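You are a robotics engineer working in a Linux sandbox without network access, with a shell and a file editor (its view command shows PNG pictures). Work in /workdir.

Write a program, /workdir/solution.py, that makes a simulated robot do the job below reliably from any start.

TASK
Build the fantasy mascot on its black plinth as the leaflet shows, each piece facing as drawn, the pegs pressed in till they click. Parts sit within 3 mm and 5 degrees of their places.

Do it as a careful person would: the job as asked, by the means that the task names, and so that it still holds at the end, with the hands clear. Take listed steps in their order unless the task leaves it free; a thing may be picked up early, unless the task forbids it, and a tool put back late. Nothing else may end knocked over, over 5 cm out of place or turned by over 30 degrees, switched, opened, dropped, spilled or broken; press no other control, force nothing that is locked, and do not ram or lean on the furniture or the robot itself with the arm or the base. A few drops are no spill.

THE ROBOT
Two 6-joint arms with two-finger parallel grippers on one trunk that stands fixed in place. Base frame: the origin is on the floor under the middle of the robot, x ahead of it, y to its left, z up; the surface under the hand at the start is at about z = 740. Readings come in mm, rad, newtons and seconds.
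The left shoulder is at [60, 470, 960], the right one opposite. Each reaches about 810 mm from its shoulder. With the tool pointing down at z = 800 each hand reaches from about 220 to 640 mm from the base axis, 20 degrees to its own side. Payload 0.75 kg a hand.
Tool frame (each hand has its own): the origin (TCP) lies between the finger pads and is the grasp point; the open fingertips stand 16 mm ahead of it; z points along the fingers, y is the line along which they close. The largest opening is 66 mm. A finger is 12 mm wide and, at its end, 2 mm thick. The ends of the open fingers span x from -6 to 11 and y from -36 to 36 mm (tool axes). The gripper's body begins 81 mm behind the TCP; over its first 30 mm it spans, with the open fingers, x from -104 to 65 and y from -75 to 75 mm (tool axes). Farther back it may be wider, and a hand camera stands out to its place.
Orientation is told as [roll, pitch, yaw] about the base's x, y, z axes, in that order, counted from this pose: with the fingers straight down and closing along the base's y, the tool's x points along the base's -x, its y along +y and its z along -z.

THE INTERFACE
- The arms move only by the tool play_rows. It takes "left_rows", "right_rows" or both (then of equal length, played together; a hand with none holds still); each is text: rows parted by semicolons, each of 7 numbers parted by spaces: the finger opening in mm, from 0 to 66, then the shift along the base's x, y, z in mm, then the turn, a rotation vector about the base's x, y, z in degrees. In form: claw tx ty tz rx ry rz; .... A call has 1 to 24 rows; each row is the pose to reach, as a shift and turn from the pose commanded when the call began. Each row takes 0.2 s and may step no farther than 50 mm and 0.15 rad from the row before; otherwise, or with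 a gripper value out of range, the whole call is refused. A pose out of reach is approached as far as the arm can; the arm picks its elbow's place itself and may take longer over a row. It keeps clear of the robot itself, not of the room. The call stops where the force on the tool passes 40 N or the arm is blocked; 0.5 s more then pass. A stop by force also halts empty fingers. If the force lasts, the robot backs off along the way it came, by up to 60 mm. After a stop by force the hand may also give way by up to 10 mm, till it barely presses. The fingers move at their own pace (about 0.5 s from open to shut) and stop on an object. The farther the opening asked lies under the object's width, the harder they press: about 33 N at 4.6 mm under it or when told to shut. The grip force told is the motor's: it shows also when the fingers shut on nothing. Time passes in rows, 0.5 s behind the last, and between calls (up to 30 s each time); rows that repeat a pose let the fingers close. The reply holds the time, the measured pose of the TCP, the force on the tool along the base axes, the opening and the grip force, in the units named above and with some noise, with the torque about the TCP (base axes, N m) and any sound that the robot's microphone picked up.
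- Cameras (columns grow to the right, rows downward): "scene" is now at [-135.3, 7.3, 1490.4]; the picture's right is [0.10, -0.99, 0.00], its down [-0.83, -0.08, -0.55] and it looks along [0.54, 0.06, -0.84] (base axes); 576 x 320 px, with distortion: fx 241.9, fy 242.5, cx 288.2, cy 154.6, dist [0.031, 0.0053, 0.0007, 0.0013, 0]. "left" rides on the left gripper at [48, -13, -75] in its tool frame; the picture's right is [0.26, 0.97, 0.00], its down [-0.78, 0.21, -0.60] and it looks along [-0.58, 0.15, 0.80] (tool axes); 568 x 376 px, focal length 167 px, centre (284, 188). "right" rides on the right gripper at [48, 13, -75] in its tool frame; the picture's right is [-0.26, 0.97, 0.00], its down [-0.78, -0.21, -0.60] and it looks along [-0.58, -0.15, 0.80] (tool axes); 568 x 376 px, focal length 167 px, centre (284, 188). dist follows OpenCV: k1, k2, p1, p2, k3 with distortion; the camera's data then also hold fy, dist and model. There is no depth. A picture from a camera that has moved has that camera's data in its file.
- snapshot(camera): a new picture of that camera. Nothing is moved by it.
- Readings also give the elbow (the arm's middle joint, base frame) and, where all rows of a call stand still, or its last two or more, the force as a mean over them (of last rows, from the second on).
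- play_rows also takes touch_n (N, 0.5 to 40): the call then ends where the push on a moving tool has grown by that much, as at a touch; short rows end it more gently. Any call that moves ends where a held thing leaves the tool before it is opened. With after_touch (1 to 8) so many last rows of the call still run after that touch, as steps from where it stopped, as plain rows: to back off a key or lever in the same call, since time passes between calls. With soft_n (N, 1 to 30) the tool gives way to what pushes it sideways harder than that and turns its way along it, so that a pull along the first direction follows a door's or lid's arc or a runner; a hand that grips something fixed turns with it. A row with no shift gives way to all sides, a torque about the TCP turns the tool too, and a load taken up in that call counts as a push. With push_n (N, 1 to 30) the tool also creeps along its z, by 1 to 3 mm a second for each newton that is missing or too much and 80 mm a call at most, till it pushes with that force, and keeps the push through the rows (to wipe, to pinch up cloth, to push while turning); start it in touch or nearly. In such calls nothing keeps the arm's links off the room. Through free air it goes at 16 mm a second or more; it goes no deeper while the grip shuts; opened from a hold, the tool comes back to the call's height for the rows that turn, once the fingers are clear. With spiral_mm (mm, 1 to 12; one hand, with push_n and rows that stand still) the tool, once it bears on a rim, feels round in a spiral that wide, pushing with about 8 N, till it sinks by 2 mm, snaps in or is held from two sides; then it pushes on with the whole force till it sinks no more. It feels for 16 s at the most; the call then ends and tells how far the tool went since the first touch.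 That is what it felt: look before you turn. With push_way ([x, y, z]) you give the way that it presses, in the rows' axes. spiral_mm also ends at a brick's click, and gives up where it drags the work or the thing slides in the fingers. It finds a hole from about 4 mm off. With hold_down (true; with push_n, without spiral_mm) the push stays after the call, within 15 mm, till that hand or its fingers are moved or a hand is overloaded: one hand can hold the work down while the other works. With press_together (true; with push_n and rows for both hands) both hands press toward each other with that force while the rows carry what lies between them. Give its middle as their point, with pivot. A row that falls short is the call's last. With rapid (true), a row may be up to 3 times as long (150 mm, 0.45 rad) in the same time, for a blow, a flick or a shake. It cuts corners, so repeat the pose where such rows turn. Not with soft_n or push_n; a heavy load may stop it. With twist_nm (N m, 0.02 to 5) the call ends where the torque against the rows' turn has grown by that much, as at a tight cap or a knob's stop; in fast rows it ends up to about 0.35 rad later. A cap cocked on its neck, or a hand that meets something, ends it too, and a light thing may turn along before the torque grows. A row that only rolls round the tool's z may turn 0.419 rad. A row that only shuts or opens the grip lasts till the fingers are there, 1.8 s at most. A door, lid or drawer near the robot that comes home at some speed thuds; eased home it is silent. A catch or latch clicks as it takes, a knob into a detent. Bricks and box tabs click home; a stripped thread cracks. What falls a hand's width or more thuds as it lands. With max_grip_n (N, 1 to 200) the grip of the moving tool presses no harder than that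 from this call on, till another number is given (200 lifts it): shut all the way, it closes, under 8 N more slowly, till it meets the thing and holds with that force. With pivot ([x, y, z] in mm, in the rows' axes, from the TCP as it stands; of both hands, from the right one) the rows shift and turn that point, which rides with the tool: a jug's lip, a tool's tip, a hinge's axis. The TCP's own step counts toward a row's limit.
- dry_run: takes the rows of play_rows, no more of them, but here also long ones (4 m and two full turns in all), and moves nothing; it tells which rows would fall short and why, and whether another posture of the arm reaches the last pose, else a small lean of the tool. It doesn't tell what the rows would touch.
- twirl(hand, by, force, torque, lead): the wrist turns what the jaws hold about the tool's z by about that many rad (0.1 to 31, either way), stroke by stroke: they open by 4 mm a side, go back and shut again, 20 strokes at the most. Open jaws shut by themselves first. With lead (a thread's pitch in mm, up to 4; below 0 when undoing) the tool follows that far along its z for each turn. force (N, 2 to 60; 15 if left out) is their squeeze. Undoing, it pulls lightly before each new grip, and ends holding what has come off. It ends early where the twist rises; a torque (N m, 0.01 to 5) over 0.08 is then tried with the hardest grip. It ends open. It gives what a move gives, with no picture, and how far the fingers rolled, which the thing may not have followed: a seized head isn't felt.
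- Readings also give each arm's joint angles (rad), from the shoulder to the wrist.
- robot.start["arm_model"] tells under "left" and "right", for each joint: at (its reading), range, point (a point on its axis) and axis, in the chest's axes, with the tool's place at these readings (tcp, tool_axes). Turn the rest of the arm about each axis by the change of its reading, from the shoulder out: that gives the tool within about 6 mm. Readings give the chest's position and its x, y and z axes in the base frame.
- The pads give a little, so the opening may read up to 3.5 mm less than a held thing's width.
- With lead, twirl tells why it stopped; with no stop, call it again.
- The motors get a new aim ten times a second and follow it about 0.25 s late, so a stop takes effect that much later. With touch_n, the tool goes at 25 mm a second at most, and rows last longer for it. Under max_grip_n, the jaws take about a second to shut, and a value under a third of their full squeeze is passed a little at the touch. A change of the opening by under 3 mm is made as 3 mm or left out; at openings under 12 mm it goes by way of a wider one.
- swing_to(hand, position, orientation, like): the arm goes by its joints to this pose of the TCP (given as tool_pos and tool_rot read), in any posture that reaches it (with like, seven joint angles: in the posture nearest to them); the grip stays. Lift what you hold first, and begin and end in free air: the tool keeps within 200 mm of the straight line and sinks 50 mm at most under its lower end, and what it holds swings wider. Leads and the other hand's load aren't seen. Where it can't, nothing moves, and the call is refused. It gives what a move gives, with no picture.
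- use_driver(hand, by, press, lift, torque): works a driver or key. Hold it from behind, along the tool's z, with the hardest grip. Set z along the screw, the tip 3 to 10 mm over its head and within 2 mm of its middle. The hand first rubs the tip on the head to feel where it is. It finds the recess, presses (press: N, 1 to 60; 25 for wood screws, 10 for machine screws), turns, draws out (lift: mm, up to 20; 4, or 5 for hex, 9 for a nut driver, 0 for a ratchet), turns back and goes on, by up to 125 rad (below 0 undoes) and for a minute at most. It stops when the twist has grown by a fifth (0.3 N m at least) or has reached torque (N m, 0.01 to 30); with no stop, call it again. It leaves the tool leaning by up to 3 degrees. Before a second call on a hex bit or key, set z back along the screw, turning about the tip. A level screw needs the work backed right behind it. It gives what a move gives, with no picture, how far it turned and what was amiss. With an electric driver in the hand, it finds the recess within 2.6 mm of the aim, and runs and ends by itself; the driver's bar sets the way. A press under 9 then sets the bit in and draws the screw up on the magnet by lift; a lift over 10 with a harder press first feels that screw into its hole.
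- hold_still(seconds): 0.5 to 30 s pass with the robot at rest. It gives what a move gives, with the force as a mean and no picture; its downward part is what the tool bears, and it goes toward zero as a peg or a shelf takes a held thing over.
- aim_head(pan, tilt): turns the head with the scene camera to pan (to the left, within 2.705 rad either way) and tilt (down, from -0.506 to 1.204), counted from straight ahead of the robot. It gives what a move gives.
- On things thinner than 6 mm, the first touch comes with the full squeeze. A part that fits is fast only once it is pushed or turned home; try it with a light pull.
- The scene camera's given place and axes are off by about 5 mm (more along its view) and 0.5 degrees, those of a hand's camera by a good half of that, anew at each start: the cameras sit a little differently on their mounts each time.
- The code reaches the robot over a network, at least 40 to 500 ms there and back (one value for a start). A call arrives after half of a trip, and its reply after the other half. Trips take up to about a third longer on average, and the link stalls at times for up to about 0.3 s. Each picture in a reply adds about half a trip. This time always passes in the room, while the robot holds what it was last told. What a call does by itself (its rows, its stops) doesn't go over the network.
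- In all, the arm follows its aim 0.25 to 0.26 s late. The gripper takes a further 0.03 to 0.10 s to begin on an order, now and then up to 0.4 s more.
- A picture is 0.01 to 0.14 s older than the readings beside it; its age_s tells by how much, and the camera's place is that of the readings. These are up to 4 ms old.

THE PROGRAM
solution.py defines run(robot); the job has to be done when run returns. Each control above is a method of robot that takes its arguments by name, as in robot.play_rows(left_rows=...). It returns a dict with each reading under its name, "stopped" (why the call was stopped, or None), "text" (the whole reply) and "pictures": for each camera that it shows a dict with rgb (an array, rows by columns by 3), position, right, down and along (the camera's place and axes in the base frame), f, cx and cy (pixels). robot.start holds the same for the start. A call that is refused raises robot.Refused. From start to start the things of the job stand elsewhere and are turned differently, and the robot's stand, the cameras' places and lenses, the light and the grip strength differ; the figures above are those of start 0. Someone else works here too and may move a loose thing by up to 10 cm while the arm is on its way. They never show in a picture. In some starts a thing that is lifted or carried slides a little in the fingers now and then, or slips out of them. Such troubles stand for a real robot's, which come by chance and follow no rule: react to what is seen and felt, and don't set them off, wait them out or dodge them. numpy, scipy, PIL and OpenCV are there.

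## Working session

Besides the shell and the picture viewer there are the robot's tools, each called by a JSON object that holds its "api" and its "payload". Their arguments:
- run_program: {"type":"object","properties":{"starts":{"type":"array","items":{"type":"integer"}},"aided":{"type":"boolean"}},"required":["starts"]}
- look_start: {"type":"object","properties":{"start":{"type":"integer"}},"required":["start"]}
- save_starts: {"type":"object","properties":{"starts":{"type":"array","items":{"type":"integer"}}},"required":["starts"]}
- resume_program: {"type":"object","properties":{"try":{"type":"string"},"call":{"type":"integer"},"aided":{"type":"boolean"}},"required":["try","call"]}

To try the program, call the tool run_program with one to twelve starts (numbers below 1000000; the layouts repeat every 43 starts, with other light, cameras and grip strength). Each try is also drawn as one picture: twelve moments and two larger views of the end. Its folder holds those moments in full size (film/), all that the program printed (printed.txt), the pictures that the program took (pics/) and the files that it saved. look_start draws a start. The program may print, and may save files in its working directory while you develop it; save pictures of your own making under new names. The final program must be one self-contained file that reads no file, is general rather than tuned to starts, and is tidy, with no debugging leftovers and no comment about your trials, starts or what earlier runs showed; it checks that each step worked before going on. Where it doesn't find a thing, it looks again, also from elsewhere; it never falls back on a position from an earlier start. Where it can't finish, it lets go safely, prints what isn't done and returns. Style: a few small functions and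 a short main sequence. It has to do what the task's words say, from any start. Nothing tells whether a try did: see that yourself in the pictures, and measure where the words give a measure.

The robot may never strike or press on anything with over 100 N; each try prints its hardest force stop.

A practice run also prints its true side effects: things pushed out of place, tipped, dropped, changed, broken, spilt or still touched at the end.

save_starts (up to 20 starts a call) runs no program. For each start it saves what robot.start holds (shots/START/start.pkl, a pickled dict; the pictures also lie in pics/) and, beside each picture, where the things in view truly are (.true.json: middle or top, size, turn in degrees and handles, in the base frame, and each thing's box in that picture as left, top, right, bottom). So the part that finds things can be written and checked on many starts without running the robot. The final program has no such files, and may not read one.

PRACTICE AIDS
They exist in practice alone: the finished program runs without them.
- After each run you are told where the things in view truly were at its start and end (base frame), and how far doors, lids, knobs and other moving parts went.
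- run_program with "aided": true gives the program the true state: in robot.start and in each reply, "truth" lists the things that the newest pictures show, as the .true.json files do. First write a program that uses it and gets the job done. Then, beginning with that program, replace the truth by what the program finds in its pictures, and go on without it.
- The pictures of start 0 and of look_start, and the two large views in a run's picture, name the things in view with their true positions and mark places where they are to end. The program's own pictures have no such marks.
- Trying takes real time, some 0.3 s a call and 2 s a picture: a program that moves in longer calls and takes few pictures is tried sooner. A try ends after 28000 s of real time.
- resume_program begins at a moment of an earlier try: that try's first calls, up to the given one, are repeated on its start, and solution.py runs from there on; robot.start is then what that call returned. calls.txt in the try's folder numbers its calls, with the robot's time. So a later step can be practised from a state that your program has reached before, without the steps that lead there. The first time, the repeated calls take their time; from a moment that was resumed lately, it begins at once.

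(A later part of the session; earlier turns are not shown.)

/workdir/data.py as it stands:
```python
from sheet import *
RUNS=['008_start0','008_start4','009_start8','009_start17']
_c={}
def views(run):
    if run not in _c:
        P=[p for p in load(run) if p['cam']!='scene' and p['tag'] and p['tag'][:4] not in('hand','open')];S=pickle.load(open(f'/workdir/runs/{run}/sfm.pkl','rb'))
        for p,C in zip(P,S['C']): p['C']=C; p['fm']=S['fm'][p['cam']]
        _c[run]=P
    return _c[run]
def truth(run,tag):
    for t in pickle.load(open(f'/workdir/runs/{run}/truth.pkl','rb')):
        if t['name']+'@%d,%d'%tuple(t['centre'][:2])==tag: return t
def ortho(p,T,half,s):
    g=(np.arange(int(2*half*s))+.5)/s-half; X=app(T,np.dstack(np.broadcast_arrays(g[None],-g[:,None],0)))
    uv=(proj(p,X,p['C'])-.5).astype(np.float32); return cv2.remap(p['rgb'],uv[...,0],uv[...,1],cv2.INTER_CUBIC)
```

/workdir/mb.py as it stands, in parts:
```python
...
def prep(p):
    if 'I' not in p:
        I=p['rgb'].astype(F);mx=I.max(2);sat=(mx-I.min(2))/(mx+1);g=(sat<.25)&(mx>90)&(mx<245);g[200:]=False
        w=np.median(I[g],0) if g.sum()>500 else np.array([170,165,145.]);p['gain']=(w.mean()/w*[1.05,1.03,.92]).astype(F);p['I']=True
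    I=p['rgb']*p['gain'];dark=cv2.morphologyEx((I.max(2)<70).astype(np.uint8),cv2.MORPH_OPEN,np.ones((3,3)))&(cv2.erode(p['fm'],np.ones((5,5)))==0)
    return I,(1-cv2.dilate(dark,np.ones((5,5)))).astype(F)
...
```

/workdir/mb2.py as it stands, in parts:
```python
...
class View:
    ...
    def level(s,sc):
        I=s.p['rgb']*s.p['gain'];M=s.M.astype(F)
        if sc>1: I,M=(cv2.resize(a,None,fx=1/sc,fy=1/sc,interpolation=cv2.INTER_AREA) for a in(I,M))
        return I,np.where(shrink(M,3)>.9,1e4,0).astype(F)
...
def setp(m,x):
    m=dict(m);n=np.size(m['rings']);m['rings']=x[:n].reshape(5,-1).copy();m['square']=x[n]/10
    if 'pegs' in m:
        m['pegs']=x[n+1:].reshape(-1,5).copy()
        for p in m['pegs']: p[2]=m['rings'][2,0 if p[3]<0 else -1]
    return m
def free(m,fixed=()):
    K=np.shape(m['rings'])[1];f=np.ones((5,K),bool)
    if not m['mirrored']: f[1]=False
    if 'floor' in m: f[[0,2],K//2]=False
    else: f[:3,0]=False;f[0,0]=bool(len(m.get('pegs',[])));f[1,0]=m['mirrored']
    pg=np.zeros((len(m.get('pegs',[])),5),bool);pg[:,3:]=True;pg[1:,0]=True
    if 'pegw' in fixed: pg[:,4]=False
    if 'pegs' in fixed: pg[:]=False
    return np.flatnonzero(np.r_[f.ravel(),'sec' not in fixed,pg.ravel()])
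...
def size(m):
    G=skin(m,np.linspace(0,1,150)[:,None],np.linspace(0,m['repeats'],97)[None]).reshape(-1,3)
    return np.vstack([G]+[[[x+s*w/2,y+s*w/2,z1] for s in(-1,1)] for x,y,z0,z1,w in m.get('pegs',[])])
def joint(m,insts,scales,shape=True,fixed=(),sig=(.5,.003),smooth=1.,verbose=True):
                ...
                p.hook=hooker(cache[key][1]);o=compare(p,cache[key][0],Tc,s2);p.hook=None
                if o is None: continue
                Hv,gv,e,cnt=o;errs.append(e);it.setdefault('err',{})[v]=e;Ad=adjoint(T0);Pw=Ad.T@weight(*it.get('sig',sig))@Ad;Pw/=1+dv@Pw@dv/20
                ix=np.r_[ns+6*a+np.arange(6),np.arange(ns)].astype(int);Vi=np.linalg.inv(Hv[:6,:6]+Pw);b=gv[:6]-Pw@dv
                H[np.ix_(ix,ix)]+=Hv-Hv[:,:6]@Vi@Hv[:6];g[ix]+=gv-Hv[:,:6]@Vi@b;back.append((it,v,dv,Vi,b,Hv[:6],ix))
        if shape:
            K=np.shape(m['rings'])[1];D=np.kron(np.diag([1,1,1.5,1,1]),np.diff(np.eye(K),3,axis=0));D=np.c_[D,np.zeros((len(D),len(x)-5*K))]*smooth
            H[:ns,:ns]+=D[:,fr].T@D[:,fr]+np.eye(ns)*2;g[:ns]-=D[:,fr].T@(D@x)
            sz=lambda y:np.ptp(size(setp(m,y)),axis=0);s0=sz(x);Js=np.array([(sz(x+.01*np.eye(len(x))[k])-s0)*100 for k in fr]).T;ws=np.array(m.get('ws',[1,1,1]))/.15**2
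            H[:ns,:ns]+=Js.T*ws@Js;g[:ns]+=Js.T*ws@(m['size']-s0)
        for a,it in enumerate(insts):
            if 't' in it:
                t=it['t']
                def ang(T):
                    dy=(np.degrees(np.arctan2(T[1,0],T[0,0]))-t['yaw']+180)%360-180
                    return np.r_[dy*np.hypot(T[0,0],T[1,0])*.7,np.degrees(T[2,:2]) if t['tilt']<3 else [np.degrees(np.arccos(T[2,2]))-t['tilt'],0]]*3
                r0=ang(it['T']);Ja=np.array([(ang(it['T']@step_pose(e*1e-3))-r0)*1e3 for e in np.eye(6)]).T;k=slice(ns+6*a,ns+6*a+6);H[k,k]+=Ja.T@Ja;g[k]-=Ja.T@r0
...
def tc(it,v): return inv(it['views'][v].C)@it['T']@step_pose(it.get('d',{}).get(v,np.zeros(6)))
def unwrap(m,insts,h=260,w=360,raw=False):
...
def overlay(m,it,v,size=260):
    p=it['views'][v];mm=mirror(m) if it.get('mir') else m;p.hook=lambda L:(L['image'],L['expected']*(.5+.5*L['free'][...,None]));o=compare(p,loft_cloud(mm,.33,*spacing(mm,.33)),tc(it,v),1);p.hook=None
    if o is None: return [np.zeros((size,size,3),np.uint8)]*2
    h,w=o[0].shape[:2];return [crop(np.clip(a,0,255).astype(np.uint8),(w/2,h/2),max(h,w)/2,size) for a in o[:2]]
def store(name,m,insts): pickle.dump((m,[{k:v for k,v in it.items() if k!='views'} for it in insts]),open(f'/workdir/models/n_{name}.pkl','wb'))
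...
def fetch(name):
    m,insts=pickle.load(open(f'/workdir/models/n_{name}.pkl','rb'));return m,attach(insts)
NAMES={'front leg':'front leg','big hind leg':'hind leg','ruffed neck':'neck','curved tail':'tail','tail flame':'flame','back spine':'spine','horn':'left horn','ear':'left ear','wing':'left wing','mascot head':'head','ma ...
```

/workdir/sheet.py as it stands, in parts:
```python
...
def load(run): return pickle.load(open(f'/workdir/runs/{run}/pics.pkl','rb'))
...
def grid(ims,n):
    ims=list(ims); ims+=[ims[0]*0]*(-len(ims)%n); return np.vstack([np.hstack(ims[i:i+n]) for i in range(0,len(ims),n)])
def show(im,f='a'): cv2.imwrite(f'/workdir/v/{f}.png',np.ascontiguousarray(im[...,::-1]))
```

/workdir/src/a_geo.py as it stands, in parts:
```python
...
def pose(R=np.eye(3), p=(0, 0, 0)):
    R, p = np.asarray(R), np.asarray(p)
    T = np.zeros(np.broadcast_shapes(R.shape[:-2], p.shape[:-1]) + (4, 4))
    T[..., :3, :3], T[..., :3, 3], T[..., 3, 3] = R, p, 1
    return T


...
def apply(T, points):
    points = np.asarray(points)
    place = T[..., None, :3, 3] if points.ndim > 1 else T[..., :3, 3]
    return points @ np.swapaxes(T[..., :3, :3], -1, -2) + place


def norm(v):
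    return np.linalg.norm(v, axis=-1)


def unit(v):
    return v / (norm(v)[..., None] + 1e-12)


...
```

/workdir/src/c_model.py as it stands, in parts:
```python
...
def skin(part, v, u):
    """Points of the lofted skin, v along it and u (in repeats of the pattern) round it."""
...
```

```bash
cd /workdir; export OMP_NUM_THREADS=1 OPENBLAS_NUM_THREADS=1
sed -i "s/\*\[1.05,1.03,.92\]//" mb.py
python - <<'E'
import pickle
pickle.dump(dict(purple=(90,56,148),pink=(210,74,137),yellow=(222,181,36),orange=(206,103,36),teal=(40,136,150),green=(70,147,73),red=(170,40,27),blue=(55,85,180),white=(220,222,222),black=(38,30,36),wood=(190,165,130),violet=(125,80,190),slate=(50,48,55),hole=(10,9,8)),open('models/colour.pkl','wb'))
E
cat > t.py <<'E'
from mb2 import *
for name in ['head','body']:
    m,insts=fetch(name)
    h,w=(1200,1600);U=unwrap(m,insts,h,w)[::-1].astype(F);v,u=np.meshgrid((np.arange(h)+.5)/h,(np.arange(w)+.5)/w*m['repeats'],indexing='ij')
    X=skin(m,v[:,:1],u[:1]);D=cv2.morphologyEx(((U.max(2)<50)&(np.abs(X[...,1])<20)&(X[...,2]>10)).astype(np.uint8),cv2.MORPH_OPEN,np.ones((15,15)));n,lab=cv2.connectedComponents(D)
    for i in range(1,n):
        P=X[lab==i];lo,hi=P.min(0),P.max(0)
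        if (hi-lo)[0]>4.5 and (hi-lo)[1]>4.5: print('   hole',((lo+hi)/2).round(1),(hi-lo).round(1))
E
timeout 570 python t.py; cat > t.py <<'E'
from mb2 import *
# pegs, seen square on
ims=[]
for name in ['front leg','hind leg','neck','tail','left horn','left ear','left wing']:
    m,insts=fetch(name);print(name,m['pegs'].round(1).tolist())
    for j,pg in enumerate(m['pegs']):
        best=[]
        for it in insts:
            for v,p in enumerate(it['views']):
                T=tc(it,v);c=np.array([pg[0],0,(pg[2]+pg[3])/2]);e=inv(T)[:3,3]-c;X=apply(T,c);uv=X[:2]/X[2]*167+p.centre
                if (uv>20).all() and uv[0]<548 and uv[1]<350 and p.M[int(uv[1]),int(uv[0])]: best.append((np.abs(unit(e)[:2]).max()**6/norm(e),it,v,int(np.argmax(np.abs(e[:2]))),e,c))
        _,it,v,ax,e,c=max(best,key=lambda a:a[0]);g=(np.arange(300)+.5)/10-15;P=np.zeros((300,300,3));P[...,1-ax]=g[None];P[...,2]=-g[:,None];P[...,ax]=np.sign(e[ax])*3;X=apply(tc(it,v),(P+c).reshape(-1,3)).reshape(300,300,3);p=it['views'][v]
        uv=(X[...,:2]/X[...,2:]*p.f+p.centre-.5).astype(F);im=np.clip(cv2.remap(p.level(1)[0],uv[...,0],uv[...,1],cv2.INTER_CUBIC)*1.3,0,255).astype(np.uint8)
        for k in range(0,300,10): im[k,:4 if k%50 else 10]=im[:4 if k%50 else 10,k]=(255,0,0)
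        cv2.putText(im,'%s %d %s z%.1f'%(name,j,'xy'[ax],c[2]),(12,290),0,.45,(0,0,255),1);ims.append(im)
show(grid(ims,6))
E
timeout 300 python t.py
```

```text
   hole [ 5.5 10.  21. ] [5.8 6.  3.6]
   hole [  5.4 -10.   21. ] [5.8 6.1 3.6]
   hole [ 29.3 -11.9  21.7] [6.2 6.1 3.1]
   hole [29.3 11.9 21.7] [5.9 6.1 3. ]
   hole [-80.8  -3.7  15.3] [ 5.8 25.9 10.5]
   hole [-58.   -0.   28.2] [7.9 7.8 1. ]
   hole [-30.4  -0.1  31.7] [5.7 5.8 1. ]
   hole [-20.3  16.7  29.9] [6.9 6.5 4.8]
   hole [-20.4 -16.8  29.8] [6.8 6.4 4.7]
   hole [-11.6   0.   34.6] [6.3 5.8 0.8]
   hole [ 7.7  0.  36.9] [5.6 5.8 0.5]
   hole [26.5  0.  37. ] [5.6 5.8 0.5]
   hole [45.4 -0.  33.4] [5.7 5.9 1.2]
   hole [65.9 -0.  27.2] [6.5 7.9 3.1]
front leg [[0.0, 0.0, 0.0, -11.8, 6.2], [-0.6, 0.0, 58.7, 69.7, 6.8]]
hind leg [[0.0, 0.0, 0.0, -11.9, 5.8], [-0.5, 0.0, 58.5, 69.8, 6.1]]
neck [[0.0, 0.0, 0.0, -16.0, 7.0], [-7.1, 0.0, 39.6, 51.5, 5.8]]
tail [[0.0, 0.0, 0.0, -16.6, 7.8], [23.9, 0.0, 63.9, 75.0, 5.9]]
left horn [[0.0, 0.0, 0.0, -13.4, 5.0]]
left ear [[0.0, 0.0, 0.0, -13.8, 3.7]]
left wing [[0.0, 0.0, 0.0, -16.2, 4.4]]
```

View /workdir/v/a.png

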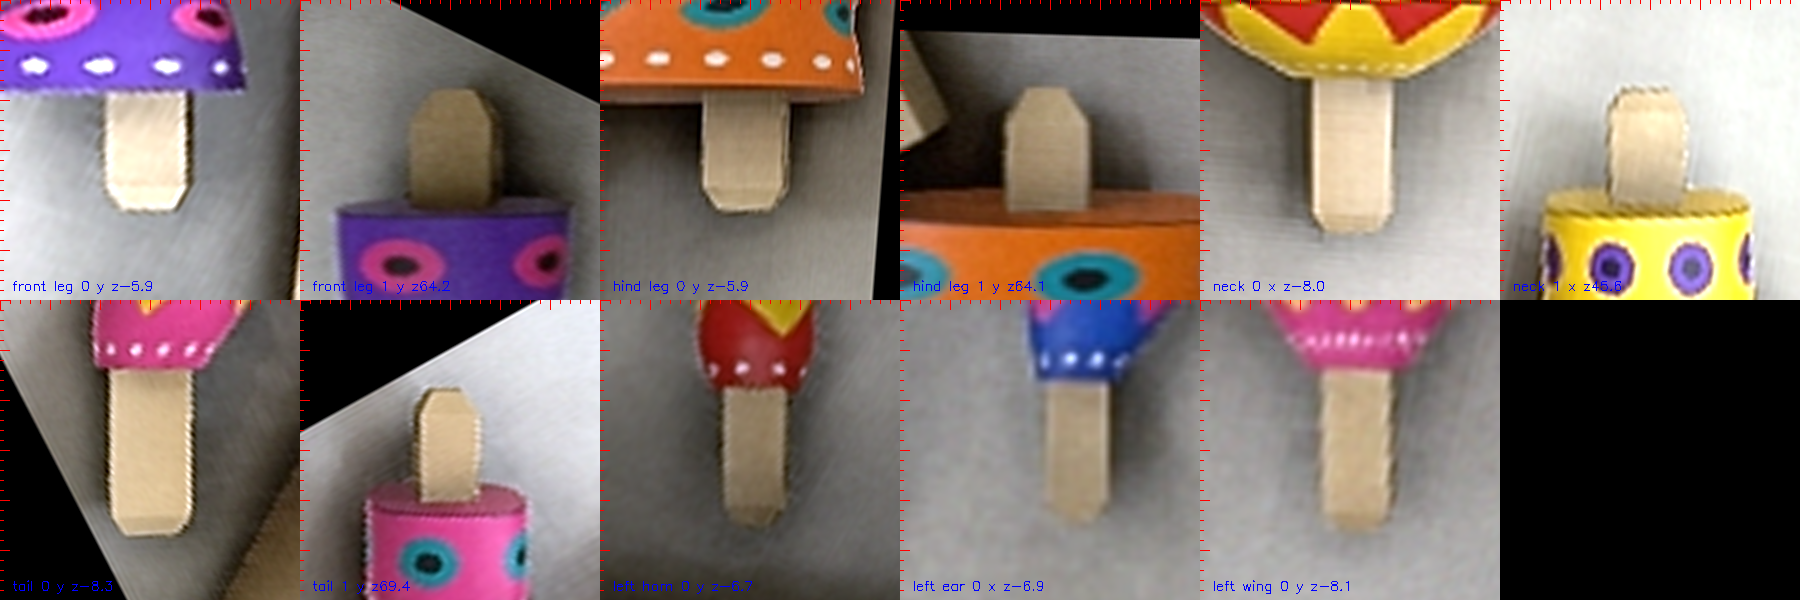

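```bash
cd /workdir; export OMP_NUM_THREADS=1 OPENBLAS_NUM_THREADS=1
cat > t.py <<'E'
from mb2 import *
PG={'front leg':(58,[[0,0,0,-12,8],[0,0,58,70,8]]),'hind leg':(58,[[0,0,0,-12,8],[0,0,58,70,8]]),'neck':(40,[[0,0,0,-16,8],[-7,0,40,52,8]]),'tail':(64,[[0,0,0,-16,8],[24,0,64,76,6]]),'left horn':(49,[[0,0,0,-14,6]]),'left ear':(39,[[0,0,0,-14,6]]),'left wing':(95,[[0,0,0,-16,7]]),'spine':(30,[[0,0,0,-14,6]])}
for name in list(NAMES.values())[int(sys.argv[1])::2]:
    m,insts=fetch(name)
    if name in PG: m['pegs']=np.array(PG[name][1],float);m['rings'][2]*=PG[name][0]/m['rings'][2,-1]
    if name=='body': m['holes']=[(-58,0,1,8.6),(66,0,1,8.6),(-20.4,17,1,7.6),(-20.4,-17,1,7.6)]+[(-30.5+19*k,0,1,6.6) for k in range(5)]
    if name=='head': m['holes']=[(x,s*y,1,6.6) for x,y in((5.5,10),(29.3,12)) for s in(1,-1)];m['spots']=[(-6.4,5.5,6.3,7.8,'white'),(-5.8,6.2,4.1,4.6,'orange'),(-5.8,6.2,2,2.2,'black'),(-27,-9.5,18,1.6,'red')]
    joint(m,insts,[2,2,1,1,1,1,1,1],fixed=('pegs',),sig=(.3,.0015),verbose=False,smooth=2 if 'floor' in m else 1);store(name,m,insts)
    print(name,np.ptp(size(m),axis=0).round(1),m['size'],round(m['square'],2),np.round([np.median(list(it['err'].values())) for it in insts],2));print(m['rings'][[0,1,2,3,4] if m['mirrored'] else [0,2,3,4]].round(1))
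E
cat > export.py <<'E'
import pickle,numpy as np,textwrap
N=['front leg','hind leg','body','spine','tail','flame','neck','head','left horn','left ear','left wing']
num=lambda x:('%.1f'%(x+0.)).replace('-0.0','0.0').rstrip('0').rstrip('.') or '0'
def tup(t): return '('+', '.join(repr(x) if isinstance(x,str) else num(x) for x in t)+')'
def wrap(s,ind): return '\n'.join(textwrap.wrap(s,110,initial_indent=' '*ind,subsequent_indent=' '*(ind+4)))
C=pickle.load(open('models/colour.pkl','rb'))
o='# ---------------------------------------------------------------- the kit\n\n'
o+=wrap('COLOUR = dict('+', '.join(f'{k}={tup(v)}'.replace(' ','\0') for k,v in C.items())+')',0).replace('\0',' ')+'\n\n'
o+='''# In a piece's frame the mascot faces -x and z is up. rings: middle (x, y, z) and half axes of the
# sections along the piece. pegs: x, y, z of root, z of tip, width. holes: x, y, side, width.
PARTS = {
'''
for n in N:
    m,_=pickle.load(open(f'models/n_{n}.pkl','rb'))
    o+=f"    '{n}': dict(\n        colours={tup(m['colours'])}, bands={m['bands']}, repeats={m['repeats']}, square={m['square']:.2f},"+(f" floor={num(m['floor'])}," if 'floor' in m else '')+'\n'
    for k in('caps','pegs','holes','spots'):
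        if k in m: o+=wrap(f'{k}=['+', '.join(tup(t).replace(' ','\0') for t in m[k])+'],',8).replace('\0',' ')+'\n'
    o+='        rings=[\n'+''.join(wrap((f'[0] * {len(r)}' if not np.abs(r).max()>.01 else '['+', '.join(map(num,r))+']')+',',12)+'\n' for r in m['rings'])[:-2]+']),\n'
open('src/b_parts.py','w').write(o+'}\n')
E
(timeout 570 python t.py 0 > /tmp/o0 2>&1 & timeout 570 python t.py 1 > /tmp/o1 2>&1; wait); cat /tmp/o0 /tmp/o1; python export.py; wc src/b_parts.py
```

```text
front leg [32. 18. 82.] [32. 18. 82.] 0.08 [0.16 0.15 0.16 0.15 0.15]
[[-5.1 -5.1 -4.1 -1.5  0.   0.4  0.7  0.9  1.   0.8  0.5  0.1 -0.   0.
   0.  -0. ]
 [ 0.   4.5  8.1 10.5 13.9 17.9 22.  26.4 30.3 34.4 38.4 42.3 46.3 50.7
  54.7 58.6]
 [15.  14.6 12.6  9.2  7.6  7.7  7.7  7.9  8.1  8.6  9.4 10.4 11.1 11.5
  11.8 12. ]
 [ 9.   8.8  8.7  7.8  7.4  7.5  7.4  7.4  7.4  7.6  7.8  8.2  8.4  8.7
   8.7  9. ]]
neck [38.6 40.9 68. ] [38. 42. 68.] 0.02 [0.18 0.2  0.19]
[[ -0.6   1.4   3.4   4.2   3.    0.4  -4.   -5.5  -5.6  -6.5  -7.7  -8.9
  -11.1]
 [  0.    1.5   4.1   6.9  10.4  14.   17.2  20.   23.9  27.4  31.7  35.7
   39.8]
 [  8.6   8.6   9.8  11.2  13.1  15.   16.3  14.6  11.3   9.6   9.3   9.8
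   11.4]
 [  6.8   9.7  13.2  16.2  19.3  20.4  18.1  14.3  11.9  11.   10.7  10.6
   11.3]]
flame [31.1 16.  48. ] [31. 16. 48.] 0.08 [0.15 0.15]
[[-0.   0.1  0.1  1.2  3.2  5.7  8.9 12.5 16.3]
 [ 0.   6.5 13.1 19.7 25.9 31.8 37.4 43.  48. ]
 [ 9.1 12.5 13.9 13.  10.9  8.1  5.1  2.9  1. ]
 [ 8.   7.7  7.9  7.6  6.8  5.8  4.1  2.5  0.4]]
left horn [26.9 19.7 63. ] [27. 20. 63.] 0.0 [0.14 0.14 0.17 0.18 0.19]
[[  0.   -0.2  -0.1  -0.1  -0.3  -1.1  -2.6  -4.4  -6.6  -9.5 -12.8 -16.6
  -20.4]
 [ -0.    0.1  -0.3  -1.3  -2.3  -3.8  -5.4  -7.2  -8.7 -10.1 -11.2 -11.8
  -12.2]
 [  0.    4.7   9.6  14.6  19.1  23.8  28.   32.4  36.2  39.9  43.4  46.5
   49. ]
 [  4.5   5.9   5.9   5.6   5.4   5.    4.6   4.1   3.7   3.1   2.5   1.7
    0.7]
 [  4.2   5.9   5.8   5.6   5.3   4.9   4.6   4.1   3.6   3.    2.5   1.5
    1.3]]
left wing [ 74.9  43.6 110.6] [ 75.  41. 111.] 0.08 [0.11 0.11 0.12 0.14 0.13]
[[  0.8   0.7   1.2   2.8   4.8   7.4  10.4  13.9  18.   22.8  27.9  33.5
   39.5  46.5  52.8]
 [ -5.1  -6.5  -8.5 -11.  -13.7 -16.7 -19.6 -22.5 -25.2 -27.8 -30.3 -32.6
  -34.8 -36.4 -39.1]
 [  0.    8.   15.6  22.9  30.5  38.4  46.   53.5  60.7  67.6  73.9  79.9
   85.2  90.1  94.6]
 [  5.   10.8  16.1  21.5  25.1  27.4  29.1  29.9  28.9  26.   22.2  18.1
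   13.3   7.4   1.9]
 [  4.6   4.4   4.5   4.4   4.4   4.3   4.1   4.    3.7   3.5   3.2   3.
    2.5   1.6   1.1]]
body [170.   58.   67.2] [170.  58.  66.] 0.1 [0.14]
[[-84.2 -80.4 -75.  -67.9 -59.6 -51.2 -42.8 -34.  -25.8 -17.   -8.5  -0.
    8.8  17.4  25.9  34.3  42.7  51.5  59.5  67.6  74.9  80.9  85.7]
 [  4.8   3.7   2.3   0.4  -1.2  -2.2  -2.5  -2.1  -1.5  -0.8  -0.4  -0.
    0.3   0.5   0.3  -0.4  -1.1  -1.4  -1.4  -1.3  -1.   -0.3   0.8]
 [  8.4  15.3  20.4  23.7  25.7  27.2  27.9  28.4  28.8  29.   28.8  28.9
   28.9  29.   28.8  28.7  28.3  27.6  26.   23.5  19.7  13.9   6.5]
 [  6.2  15.9  23.   27.4  30.2  32.1  33.1  34.1  34.9  35.6  36.3  37.
   37.6  38.   38.   37.3  36.   34.4  32.2  28.9  24.2  17.7   9.7]]
hind leg [43.1 20.5 82. ] [43. 20. 82.] 0.08 [0.17 0.15 0.18 0.18 0.16]
[[-6.  -5.5 -3.7 -0.   4.   5.5  6.   5.7  4.3  2.1 -0.1 -1.7 -2.  -1.7
  -1.1  0. ]
 [ 0.   5.   8.6 10.5 13.  16.7 21.  25.9 29.5 33.2 36.7 40.8 45.2 50.1
  54.4 58.3]
 [18.  17.1 14.8 11.7  8.7  8.3  9.2 10.9 13.  15.6 18.1 19.8 20.2 20.1
  19.8 19.1]
 [ 9.4  9.4  9.3  8.7  8.2  8.1  8.3  8.6  9.   9.4  9.7 10.  10.  10.1
  10.  10.2]]
tail [38.2 18.  92. ] [38. 18. 92.] 0.06 [0.14 0.16]
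[[-0.1  1.9  4.4  7.8 11.1 14.4 17.2 20.1 22.5 23.8 24.  24.  24. ]
 [ 0.   5.8 10.9 16.1 20.8 25.7 30.9 36.3 41.7 47.2 53.2 59.3 64.7]
 [ 5.3  7.7  8.4  8.8  9.1  9.3  9.2  8.9  8.5  8.3  8.2  8.2  8.1]
 [ 5.2  7.4  8.1  8.5  8.9  9.   9.   8.7  8.3  7.9  8.   7.9  8.4]]
spine [18.   8.9 43.9] [18.  9. 44.] 0.09 [0.15 0.15]
[[ 2.6  1.7  2.2  3.1  4.3  5.4  7.   8.9 10.8]
 [ 0.   3.7  7.7 11.8 15.9 19.7 23.5 27.3 29.9]
 [ 6.6  7.6  7.7  7.2  6.4  5.2  3.9  2.2  1.3]
 [ 4.1  4.3  4.5  4.2  4.2  3.7  2.9  2.   0.8]]
left ear [17.5 28.8 53.2] [16. 27. 53.] -0.14 [0.17 0.23 0.2  0.18]
[[  7.4   6.8   7.8   8.8   9.8  11.3  12.9  14.2  14.3]
 [ -3.6  -5.1  -7.2  -9.9 -12.5 -15.4 -18.2 -21.4 -24.2]
 [  0.    5.6  10.8  16.   21.   26.   30.7  35.3  39.2]
 [  0.6   2.3   2.2   2.3   2.5   1.8   1.1  -0.1  -0.5]
 [  3.9   6.3   8.1  10.2  10.4   8.9   6.5   4.3  -0.2]]
head [86.8 50.  43.5] [87. 50. 43.] 0.1 [0.18 0.18]
[[-41.4 -36.9 -30.3 -23.7 -16.8 -10.   -3.5   3.4  10.1  17.6  24.7  31.6
   37.8  42.1  45.4]
 [ -7.6  -7.4  -7.2  -6.4  -4.8  -2.7  -1.4  -0.8   0.2   0.6   0.5   0.6
    0.4   0.   -0.1]
 [  5.   11.1  13.6  15.1  16.8  19.9  21.7  22.9  24.4  25.   24.4  23.5
   20.4  13.8   7.3]
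 [  5.3  10.2  12.9  14.6  15.9  17.8  20.2  22.4  23.6  24.   23.7  22.7
   19.9  14.9   8.8]]
 117 1004 7122 src/b_parts.py
```

```bash
cd /workdir; export OMP_NUM_THREADS=1 OPENBLAS_NUM_THREADS=1
python - <<'E'
s=open('mb2.py').read()
s=s.replace("else: f[:3,0]=False;f[0,0]=bool(len(m.get('pegs',[])));f[1,0]=m['mirrored']","else:\n        f[:3,0]=False;f[0,0]=bool(m['rings'][0,0]<-3)\n        if len(m.get('pegs',[]))>1: f[2,-1]=False")
s=s.replace("        for p in m['pegs']: p[2]=m['rings'][2,0 if p[3]<0 else -1]\n","        if len(m['pegs'])>1: m['pegs'][1,0]=m['rings'][0,-1]*(abs(m['pegs'][1,0])>3)\n")
s=s.replace("pg[:,3:]=True;pg[1:,0]=True","pg[:,3:]=True")
s=s.replace("            sz=lambda y:","            if m.get('ratio'):\n                D=np.c_[np.zeros((K,3*K)),np.eye(K),-m['ratio']*np.eye(K),np.zeros((K,len(x)-5*K))]*m.get('wr',3);H[:ns,:ns]+=D[:,fr].T@D[:,fr];g[:ns]-=D[:,fr].T@(D@x)\n            sz=lambda y:")
open('mb2.py','w').write(s)
E
cat > t.py <<'E'
from mb2 import *
for name in ['left wing','neck','left ear','spine','left horn','tail'][int(sys.argv[1])::2]:
    m,insts=fetch(name);r=m['rings'];o=np.r_[r[:2,0],0];r[:2]-=o[:2,None];m['square']=.08 if name!='left horn' else 0
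    if len(m['pegs'])>1: r[2,-1]=m['pegs'][1,2]
    for it in insts: it['T']=it['T']@pose(p=o*[1,-1 if it['mir'] else 1,1])
    if name=='left ear': r[3]=[3.5,4,4,4,4,3.6,3,2,.6];r[4,-1]=1;r[0]=np.linspace(0,1,9)**1.5*11.5
    if name=='neck': m['ratio']=19/21;r[0]=-np.linspace(0,1,13)*6;r[3]=r[4]*.9
    if name=='left horn': m['ratio']=1
    joint(m,insts,[2]*3,False,verbose=False);joint(m,insts,[2]*6+[1]*8,fixed=('pegs','sec'),sig=(.3,.0015),verbose=False,smooth=1.5);store(name,m,insts)
    print(name,np.ptp(size(m),axis=0).round(1),m['size'],np.round([np.median(list(it['err'].values())) for it in insts],2),[(it['t']['tilt'],it['T'][2,:3].round(2).tolist()) for it in insts]);print(m['rings'][[0,1,2,3,4] if m['mirrored'] else [0,2,3,4]].round(1))
E
(timeout 570 python t.py 0 > /tmp/o0 2>&1 & timeout 570 python t.py 1 > /tmp/o1 2>&1; wait); cat /tmp/o0 /tmp/o1; python export.py
cat > ov.py <<'E'
from mb2 import *
ims=[]
for name in sys.argv[1:]:
    m,insts=fetch(name);L=[(insts[k%len(insts)],v) for k,v in zip(range(8),(0,1,3,5,7,9,11,13))];o=[overlay(m,it,v%len(it['views']),210) for it,v in L];ims+=[a[0] for a in o]+[a[1] for a in o]
show(grid(ims,8))
E
timeout 100 python ov.py neck 'left ear' 'left wing'
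```

```text
left wing [ 74.9  40.8 110.2] [ 75.  41. 111.] [0.1  0.12 0.13 0.14 0.13] [(89, [0.16, 0.99, 0.01]), (75, [0.09, 0.96, 0.26]), (75, [0.09, 0.96, 0.26]), (75, [0.09, 0.96, 0.25]), (112, [-0.02, 0.93, -0.37])]
[[  0.   -0.    0.5   2.1   4.1   6.7   9.7  13.2  17.3  22.1  27.3  32.8
   38.9  45.8  52. ]
 [  0.   -1.9  -3.9  -6.5  -9.3 -12.4 -15.4 -18.4 -21.2 -23.9 -26.4 -28.8
  -31.1 -33.  -35.1]
 [  0.    8.3  15.8  23.1  30.6  38.6  46.2  53.6  60.7  67.6  73.9  79.8
   85.1  89.9  94.2]
 [  4.9  10.8  16.1  21.5  25.   27.4  29.   29.8  28.8  26.   22.1  18.1
   13.3   7.4   2. ]
 [  4.3   4.5   4.5   4.5   4.4   4.4   4.2   4.    3.8   3.5   3.3   3.
    2.5   1.9   1.4]]
left ear [15.1 26.6 52.8] [16. 27. 53.] [0.19 0.2  0.2  0.17] [(103, [0.97, -0.05, -0.25]), (103, [0.98, 0.04, -0.21]), (103, [0.97, -0.07, -0.24]), (103, [0.97, 0.06, -0.25])]
[[  0.   -2.6  -1.3   0.8   2.7   4.9   6.6   7.5   7.4]
 [  0.   -1.3  -3.4  -6.2  -8.9 -11.6 -14.5 -17.7 -20.7]
 [  0.    5.5  10.9  16.1  21.1  25.7  30.5  35.2  38.8]
 [ -0.4   3.3   3.2   2.2   1.7   0.4  -1.5  -1.9   1.8]
 [  3.    5.7   7.1   9.1   9.4   8.1   6.1   3.7   1.4]]
left horn [27.  19.7 62.9] [27. 20. 63.] [0.14 0.14 0.17 0.17 0.19] [(100, [0.4, -0.9, -0.18]), (82, [-0.22, -0.96, 0.14]), (100, [0.41, -0.9, -0.17]), (100, [0.41, -0.9, -0.18]), (82, [-0.26, -0.96, 0.14])]
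[[  0.   -0.2  -0.1  -0.1  -0.3  -1.1  -2.6  -4.4  -6.6  -9.5 -12.8 -16.6
  -20.4]
 [  0.    0.1  -0.3  -1.3  -2.3  -3.8  -5.5  -7.2  -8.7 -10.1 -11.2 -11.8
  -12.2]
 [  0.    4.7   9.6  14.6  19.1  23.8  28.   32.4  36.3  39.9  43.4  46.5
   48.9]
 [  4.5   5.9   5.9   5.6   5.4   5.    4.6   4.1   3.7   3.1   2.5   1.7
    0.7]
 [  4.2   5.9   5.8   5.6   5.3   4.9   4.6   4.1   3.6   3.    2.4   1.5
    0.9]]
neck [38.2 39.9 68. ] [38. 42. 68.] [0.17 0.2  0.19] [(59, [0.86, -0.0, 0.51]), (59, [0.86, -0.01, 0.52]), (59, [0.86, -0.12, 0.49])]
[[ -0.    0.9   1.7   2.    1.   -1.3  -4.5  -5.2  -6.3  -7.6  -8.8 -10.1
  -11.1]
 [  0.    1.7   4.3   7.1  10.5  14.2  17.4  20.1  24.1  27.6  31.9  35.9
   39.8]
 [  6.5   8.9  11.1  13.   14.7  16.3  16.   13.7  11.4  10.2  10.   10.4
   11.3]
 [  6.9   9.7  12.7  15.9  18.7  19.9  17.7  14.1  11.5  10.8  10.4  10.2
   11.2]]
spine [18.   9.  43.9] [18.  9. 44.] [0.15 0.15] [(1, [-0.0, -0.0, 1.0]), (1, [-0.0, -0.0, 1.0])]
[[ 0.  -0.9 -0.5  0.4  1.6  2.7  4.3  6.2  8.2]
 [ 0.   3.6  7.5 11.7 15.7 19.6 23.4 27.1 29.9]
 [ 6.6  7.7  7.7  7.2  6.5  5.3  3.9  2.3  1.2]
 [ 4.5  4.4  4.5  4.3  4.3  3.7  2.9  2.   0.8]]
tail [37.9 17.9 92. ] [38. 18. 92.] [0.14 0.15] [(93, [0.14, 0.99, -0.06]), (93, [0.14, 0.99, -0.06])]
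[[ 0.   1.8  4.4  7.7 11.1 14.3 17.2 20.  22.4 23.7 23.9 23.9 23.9]
 [ 0.   5.7 10.9 16.1 20.8 25.7 30.9 36.3 41.6 47.2 53.2 59.3 64.7]
 [ 5.3  7.6  8.3  8.7  8.9  9.1  9.1  8.8  8.4  8.2  8.1  8.1  8. ]
 [ 5.1  7.2  8.1  8.4  8.8  8.9  8.9  8.6  8.2  7.9  8.   7.9  8.2]]
```

View /workdir/v/a.png

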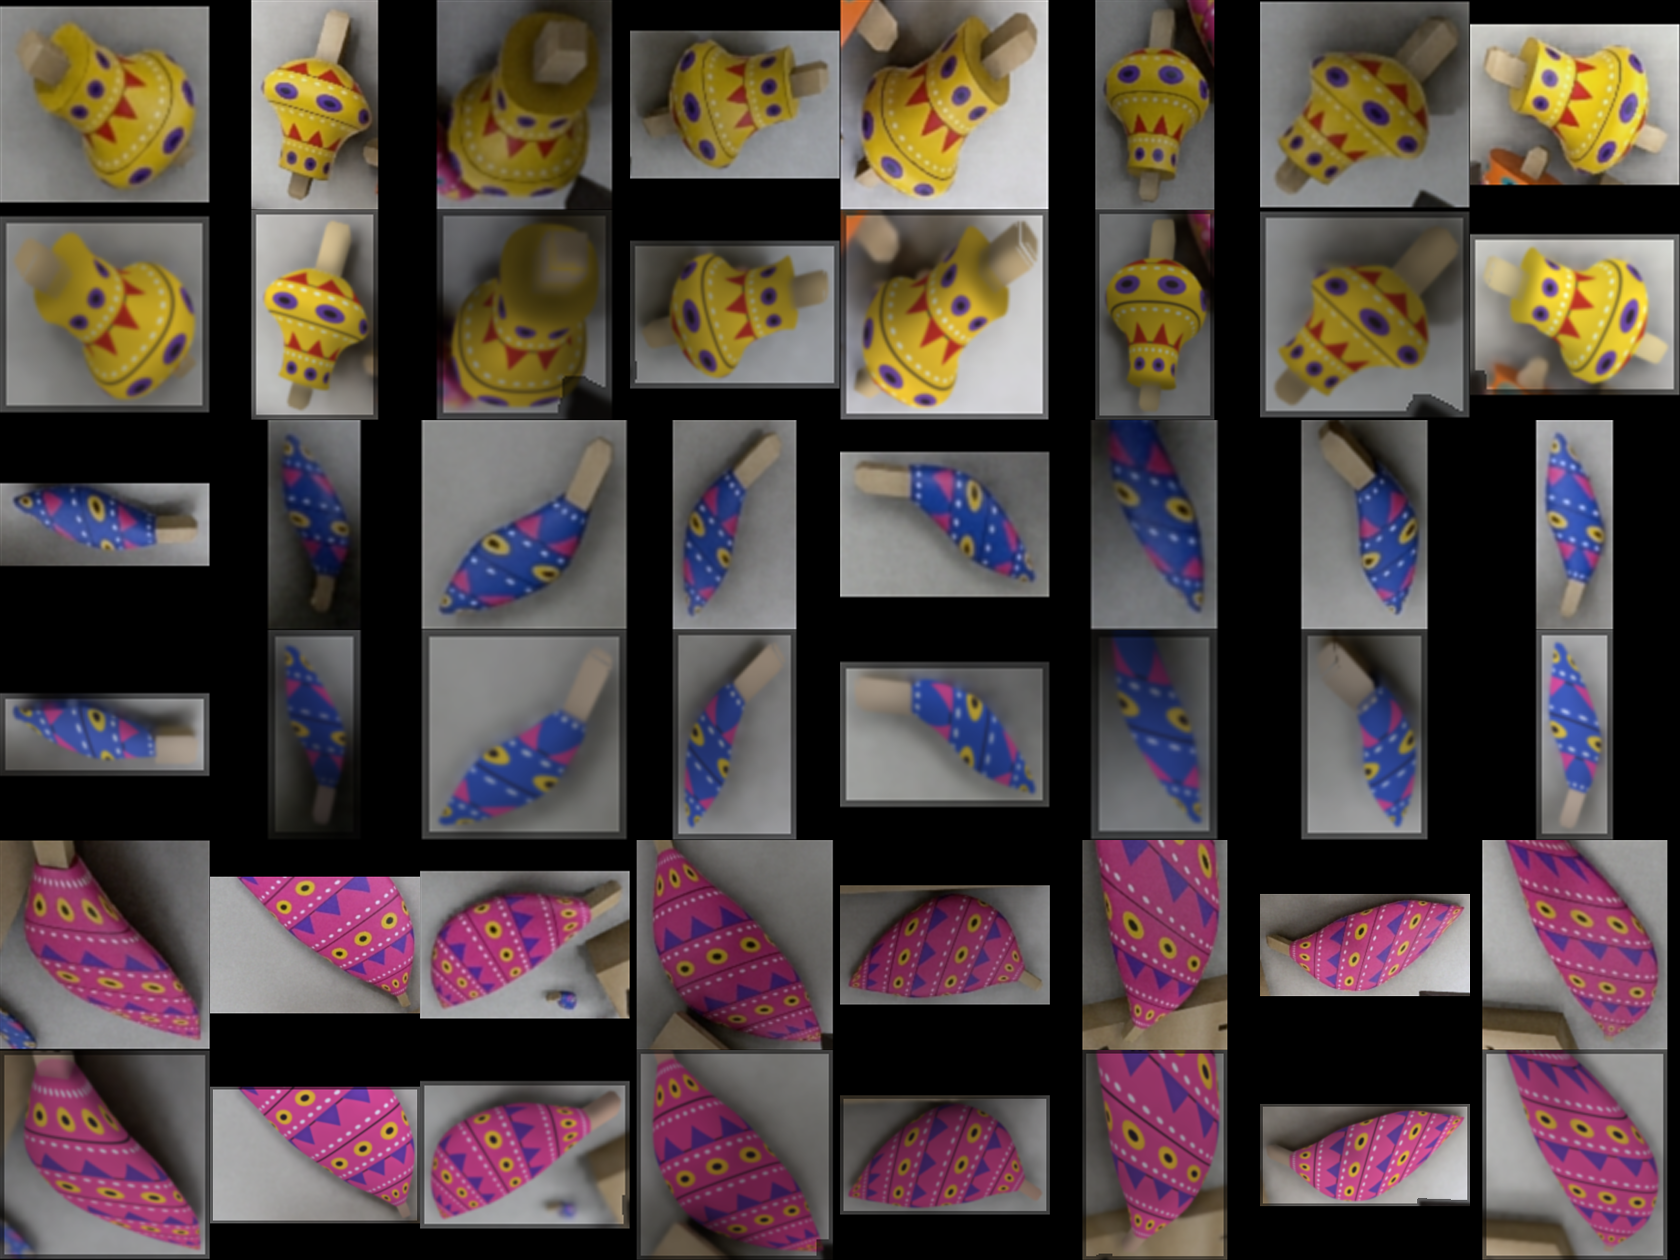

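```bash
cd /workdir; export OMP_NUM_THREADS=1 OPENBLAS_NUM_THREADS=1
cat > t.py <<'E'
from mb2 import *
name=['neck','left ear'][int(sys.argv[1])];res=[]
for rep in ([9,10] if name=='neck' else [4,5]):
    m,insts=fetch(name);r=m['rings'];m['repeats']=rep
    if name=='left ear': r[3]=[3.5,4,4,4,4,3.6,3,2,.6];r[4,-1]=1;r[0]=np.linspace(0,1,9)**1.5*11.5
    if name=='neck': m['ratio']=19/21;r[0]=-np.linspace(0,1,13)*6;r[4]*=1.05;r[3]=r[4]*.9;m['wr']=1
    joint(m,insts,[2]*3,False,verbose=False);joint(m,insts,[2]*6,fixed=('pegs','sec'),sig=(.3,.0015),verbose=False,smooth=1.5);e=joint(m,insts,[1]*8,fixed=('pegs','sec'),sig=(.3,.0015),verbose=False,smooth=1.5);res.append((e,m,insts))
    print(name,rep,e,np.ptp(size(m),axis=0).round(1),m['size'],np.round([np.median(list(it['err'].values())) for it in insts],2),[(it['t']['tilt'],it['T'][2,:3].round(2).tolist()) for it in insts]);print(m['rings'][[0,1,2,3,4] if m['mirrored'] else [0,2,3,4]].round(1))
store(name,*min(res,key=lambda a:a[0])[1:])
E
(timeout 570 python t.py 0 > /tmp/o0 2>&1 & timeout 570 python t.py 1 > /tmp/o1 2>&1; wait); cat /tmp/o0 /tmp/o1; python export.py
```

```text
neck 9 0.15497 [38.5 41.9 68. ] [38. 42. 68.] [0.14 0.17 0.15] [(59, [0.85, -0.0, 0.52]), (59, [0.85, -0.0, 0.52]), (59, [0.86, -0.11, 0.5])]
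[[ -0.    0.4   0.5  -0.2  -1.6  -3.1  -4.5  -5.7  -7.5  -9.1 -10.4 -11.3
  -11.7]
 [  0.    1.9   4.5   7.3  10.8  14.4  17.5  20.2  24.1  27.6  32.   36.
   39.8]
 [  6.7   9.2  12.2  15.   17.2  17.8  15.7  13.5  12.   11.3  11.1  11.
   11.2]
 [  6.6  10.1  13.7  16.9  19.9  20.8  17.7  14.5  12.5  11.2  11.   11.
   11. ]]
neck 10 0.19328554 [39.3 43.6 68. ] [38. 42. 68.] [0.18 0.21 0.19] [(59, [0.85, 0.0, 0.53]), (59, [0.85, 0.01, 0.53]), (59, [0.86, -0.09, 0.51])]
[[ -0.   -0.7  -1.6  -2.8  -3.7  -4.4  -4.6  -5.9  -8.4 -10.5 -11.8 -12.5
  -12.4]
 [  0.    2.2   4.8   7.6  11.1  14.6  17.6  20.2  24.2  27.7  32.   36.
   39.8]
 [  5.9  10.3  14.3  17.5  19.   18.6  15.3  13.   12.2  12.   11.8  11.5
   11.2]
 [  6.4  10.5  14.5  17.7  21.   21.4  17.7  15.1  13.3  11.6  11.6  11.7
   10.8]]
left ear 4 0.16927378 [15.7 27.4 53.1] [16. 27. 53.] [0.17 0.17 0.17 0.15] [(103, [0.97, -0.05, -0.24]), (103, [0.98, 0.03, -0.2]), (103, [0.97, -0.07, -0.23]), (103, [0.97, 0.06, -0.24])]
[[  0.   -3.4  -2.9  -1.1   0.4   2.1   3.9   5.5   6.7]
 [  0.   -1.3  -3.4  -6.1  -8.7 -11.6 -14.5 -17.7 -20.6]
 [  0.    5.7  11.   16.1  21.1  26.   30.7  35.3  39.1]
 [ -0.7   3.6   4.5   3.9   3.7   3.2   2.6   1.7   1.2]
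 [  3.5   6.4   8.6  10.8  10.9   9.3   7.1   4.5   1.1]]
left ear 5 0.21194635 [15.9 29.5 53.1] [16. 27. 53.] [0.22 0.21 0.21 0.2 ] [(103, [0.97, -0.05, -0.25]), (103, [0.98, 0.04, -0.2]), (103, [0.97, -0.07, -0.23]), (103, [0.97, 0.06, -0.24])]
[[  0.   -3.6  -3.8  -2.7  -1.7  -0.6   1.5   4.3   7.2]
 [  0.   -1.4  -3.5  -6.2  -8.7 -11.9 -14.7 -17.8 -20.6]
 [  0.    6.1  11.2  16.2  21.1  26.2  30.8  35.4  39.1]
 [ -0.7   3.1   4.9   5.2   5.6   5.9   5.    2.9  -0.9]
 [  2.8   7.1   9.8  12.4  11.9  10.2   7.9   5.2  -0.1]]
```

```bash
cd /workdir; export OMP_NUM_THREADS=1 OPENBLAS_NUM_THREADS=1
cat > t.py <<'E'
from mb2 import *
name='left ear';m,insts=fetch(name);r=m['rings'];r[0,1:]+=3.8;r[3,:3]=[3.3,3.8,4];
for it in insts: it['T']=it['T']@pose(p=[-3.8,0,0])
joint(m,insts,[1]*3,False,verbose=False);e=joint(m,insts,[1]*5,fixed=('pegs','sec'),sig=(.3,.0015),verbose=False,smooth=2)
print(e,np.ptp(size(m),axis=0).round(1),m['rings'].round(1));store(name,m,insts)
E
timeout 500 python t.py; python export.py; cat > t.py <<'E'
import pickle,numpy as np
L=pickle.load(open('runs/006_start0/log.pkl','rb'));print(type(L),len(L));x=L[0] if isinstance(L,list) else L;print({k:(type(v)) for k,v in x.items()} if isinstance(x,dict) else [type(a) for a in x])
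E
python t.py; ls runs/006_start0; cat runs/006_start0/solution.py 2>/dev/null | head -60; head -c 1500 runs/006_start0/calls.txt
```

```text
0.17229414 [15.7 27.3 52.9] [[  0.   -0.9   0.    1.7   3.1   4.8   6.6   8.1   9.3]
 [  0.   -1.3  -3.4  -6.1  -8.7 -11.6 -14.4 -17.6 -20.6]
 [  0.    5.4  10.7  15.8  20.8  25.7  30.5  35.1  38.9]
 [  2.1   4.3   4.3   3.9   3.7   3.3   2.6   1.8   1.1]
 [  3.8   6.4   8.6  10.8  10.8   9.3   7.1   4.5   1. ]]
<class 'list'> 275
[<class 'dict'>, <class 'dict'>]
calls.txt
film
film.png
log.pkl
pics
printed.txt
solution.py
import sys; sys.path.insert(0,'/workdir')
from kin import *
import pickle
def run(robot):
    s=robot.start; rng=np.random.default_rng(0)
    cmd={h:rdT(s,h) for h in SIDE}; log=[({h:cmd[h].copy() for h in SIDE},{k:v for k,v in s.items() if k!='pictures'})]
    def go(tg,hold=2):
        n=1
        for h in tg: n=max(n,int(np.linalg.norm(tg[h][:3,3]-cmd[h][:3,3])/40)+1,int(np.linalg.norm(lg(tg[h][:3,:3]@cmd[h][:3,:3].T))/0.13)+1)
        a={}
        for h in tg:
            d=tg[h][:3,3]-cmd[h][:3,3]; w=np.degrees(lg(tg[h][:3,:3]@cmd[h][:3,:3].T))
            a[h+'_rows']=';'.join('66 '+' '.join('%.3f'%x for x in np.r_[d,w]*min(1,i/n)) for i in range(1,min(n+hold,24)+1))
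            cmd[h]=tg[h].copy()
        r=robot.play_rows(**a)
        if r['stopped']: print(r['stopped'])
        log.append(({h:cmd[h].copy() for h in SIDE},r))
    for k in range(14):
        tg={}
        for h in SIDE:
            while True:
                T=pose(rz(rng.uniform(-.7,.7))@rv(np.r_[rng.uniform(-.6,.6,2),0])@DOWN,[rng.uniform(300,520),SIDE[h]*rng.uniform(170,350),rng.uniform(880,960)])
                q=ik(h,T,rdq(s,h))
                if q is not None and (q>QMIN+.2).all() and (q<QMAX-.2).all() and q[4]>.4: break
            tg[h]=T
        go(tg)
        if k<3:
            for j in range(6):
                for sg in ([1]*6+[-1]*6):
                    go({h:fk(h,ik(h,cmd[h],rdq(log[-1][1],h))+sg*np.eye(6)[j]*[.003,.003,.003,.01,.01,.01][j]*(1+k)) for h in SIDE},hold=1)
        else:
            for j in range(4):
                go({h:pose(cmd[h][:3,:3],cmd[h][:3,3]+rng.normal(0,4,3)) for h in SIDE})
    pickle.dump(log,open('log.pkl','wb'))
1 2.6 s play_rows
2 3.7 s play_rows
3 4.8 s play_rows
4 5.9 s play_rows
5 7.0 s play_rows
6 8.2 s play_rows
7 9.2 s play_rows
8 10.3 s play_rows
9 11.4 s play_rows
10 12.6 s play_rows
11 13.7 s play_rows
12 14.8 s play_rows
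13 15.9 s play_rows
14 17.0 s play_rows
15 18.1 s play_rows
16 19.2 s play_rows
17 20.3 s play_rows
18 21.4 s play_rows
19 22.6 s play_rows
20 23.7 s play_rows
21 24.8 s play_rows
22 25.9 s play_rows
23 27.0 s play_rows
24 28.1 s play_rows
25 29.2 s play_rows
26 30.3 s play_rows
27 31.4 s play_rows
28 32.5 s play_rows
29 33.6 s play_rows
30 34.7 s play_rows
31 35.8 s play_rows
32 36.9 s play_rows
33 38.0 s play_rows
34 39.1 s play_rows
35 40.2 s play_rows
36 41.4 s play_rows
37 42.5 s play_rows
38 43.6 s play_rows
39 44.7 s play_rows
40 45.8 s play_rows
41 46.9 s play_rows
42 48.0 s play_rows
43 49.1 s play_rows
44 50.2 s play_rows
45 51.3 s play_rows
46 52.4 s play_rows
47 53.5 s play_rows
48 54.6 s play_rows
49 55.7 s play_rows
50 56.8 s play_rows
51 57.9 s play_rows
52 59.0 s play_rows
53 60.1 s play_rows
54 61.2 s play_rows
55 62.3 s play_rows
56 63.4 s play_rows
57 64.5 s play_rows
58 65.6 s play_rows
59 66.8 s play_rows
60 67.9 s play_rows
61 69.0 s play_rows
62 70.2 s play_rows
63 71.3 s play_rows
64 72.4 s play_rows
65 73.5 s play_rows
66 74.6 s play_rows
67 75.7 s play_rows
68 76.8 s play_rows
69 77.9 s play_rows
70 79.0 s play_rows
71 80.1 s play_rows
72 81.2 s play_rows
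73 82.3 s play_rows
74 84.8 s play_rows
75 85.9 s play_rows
76 87.0 s play_r
```

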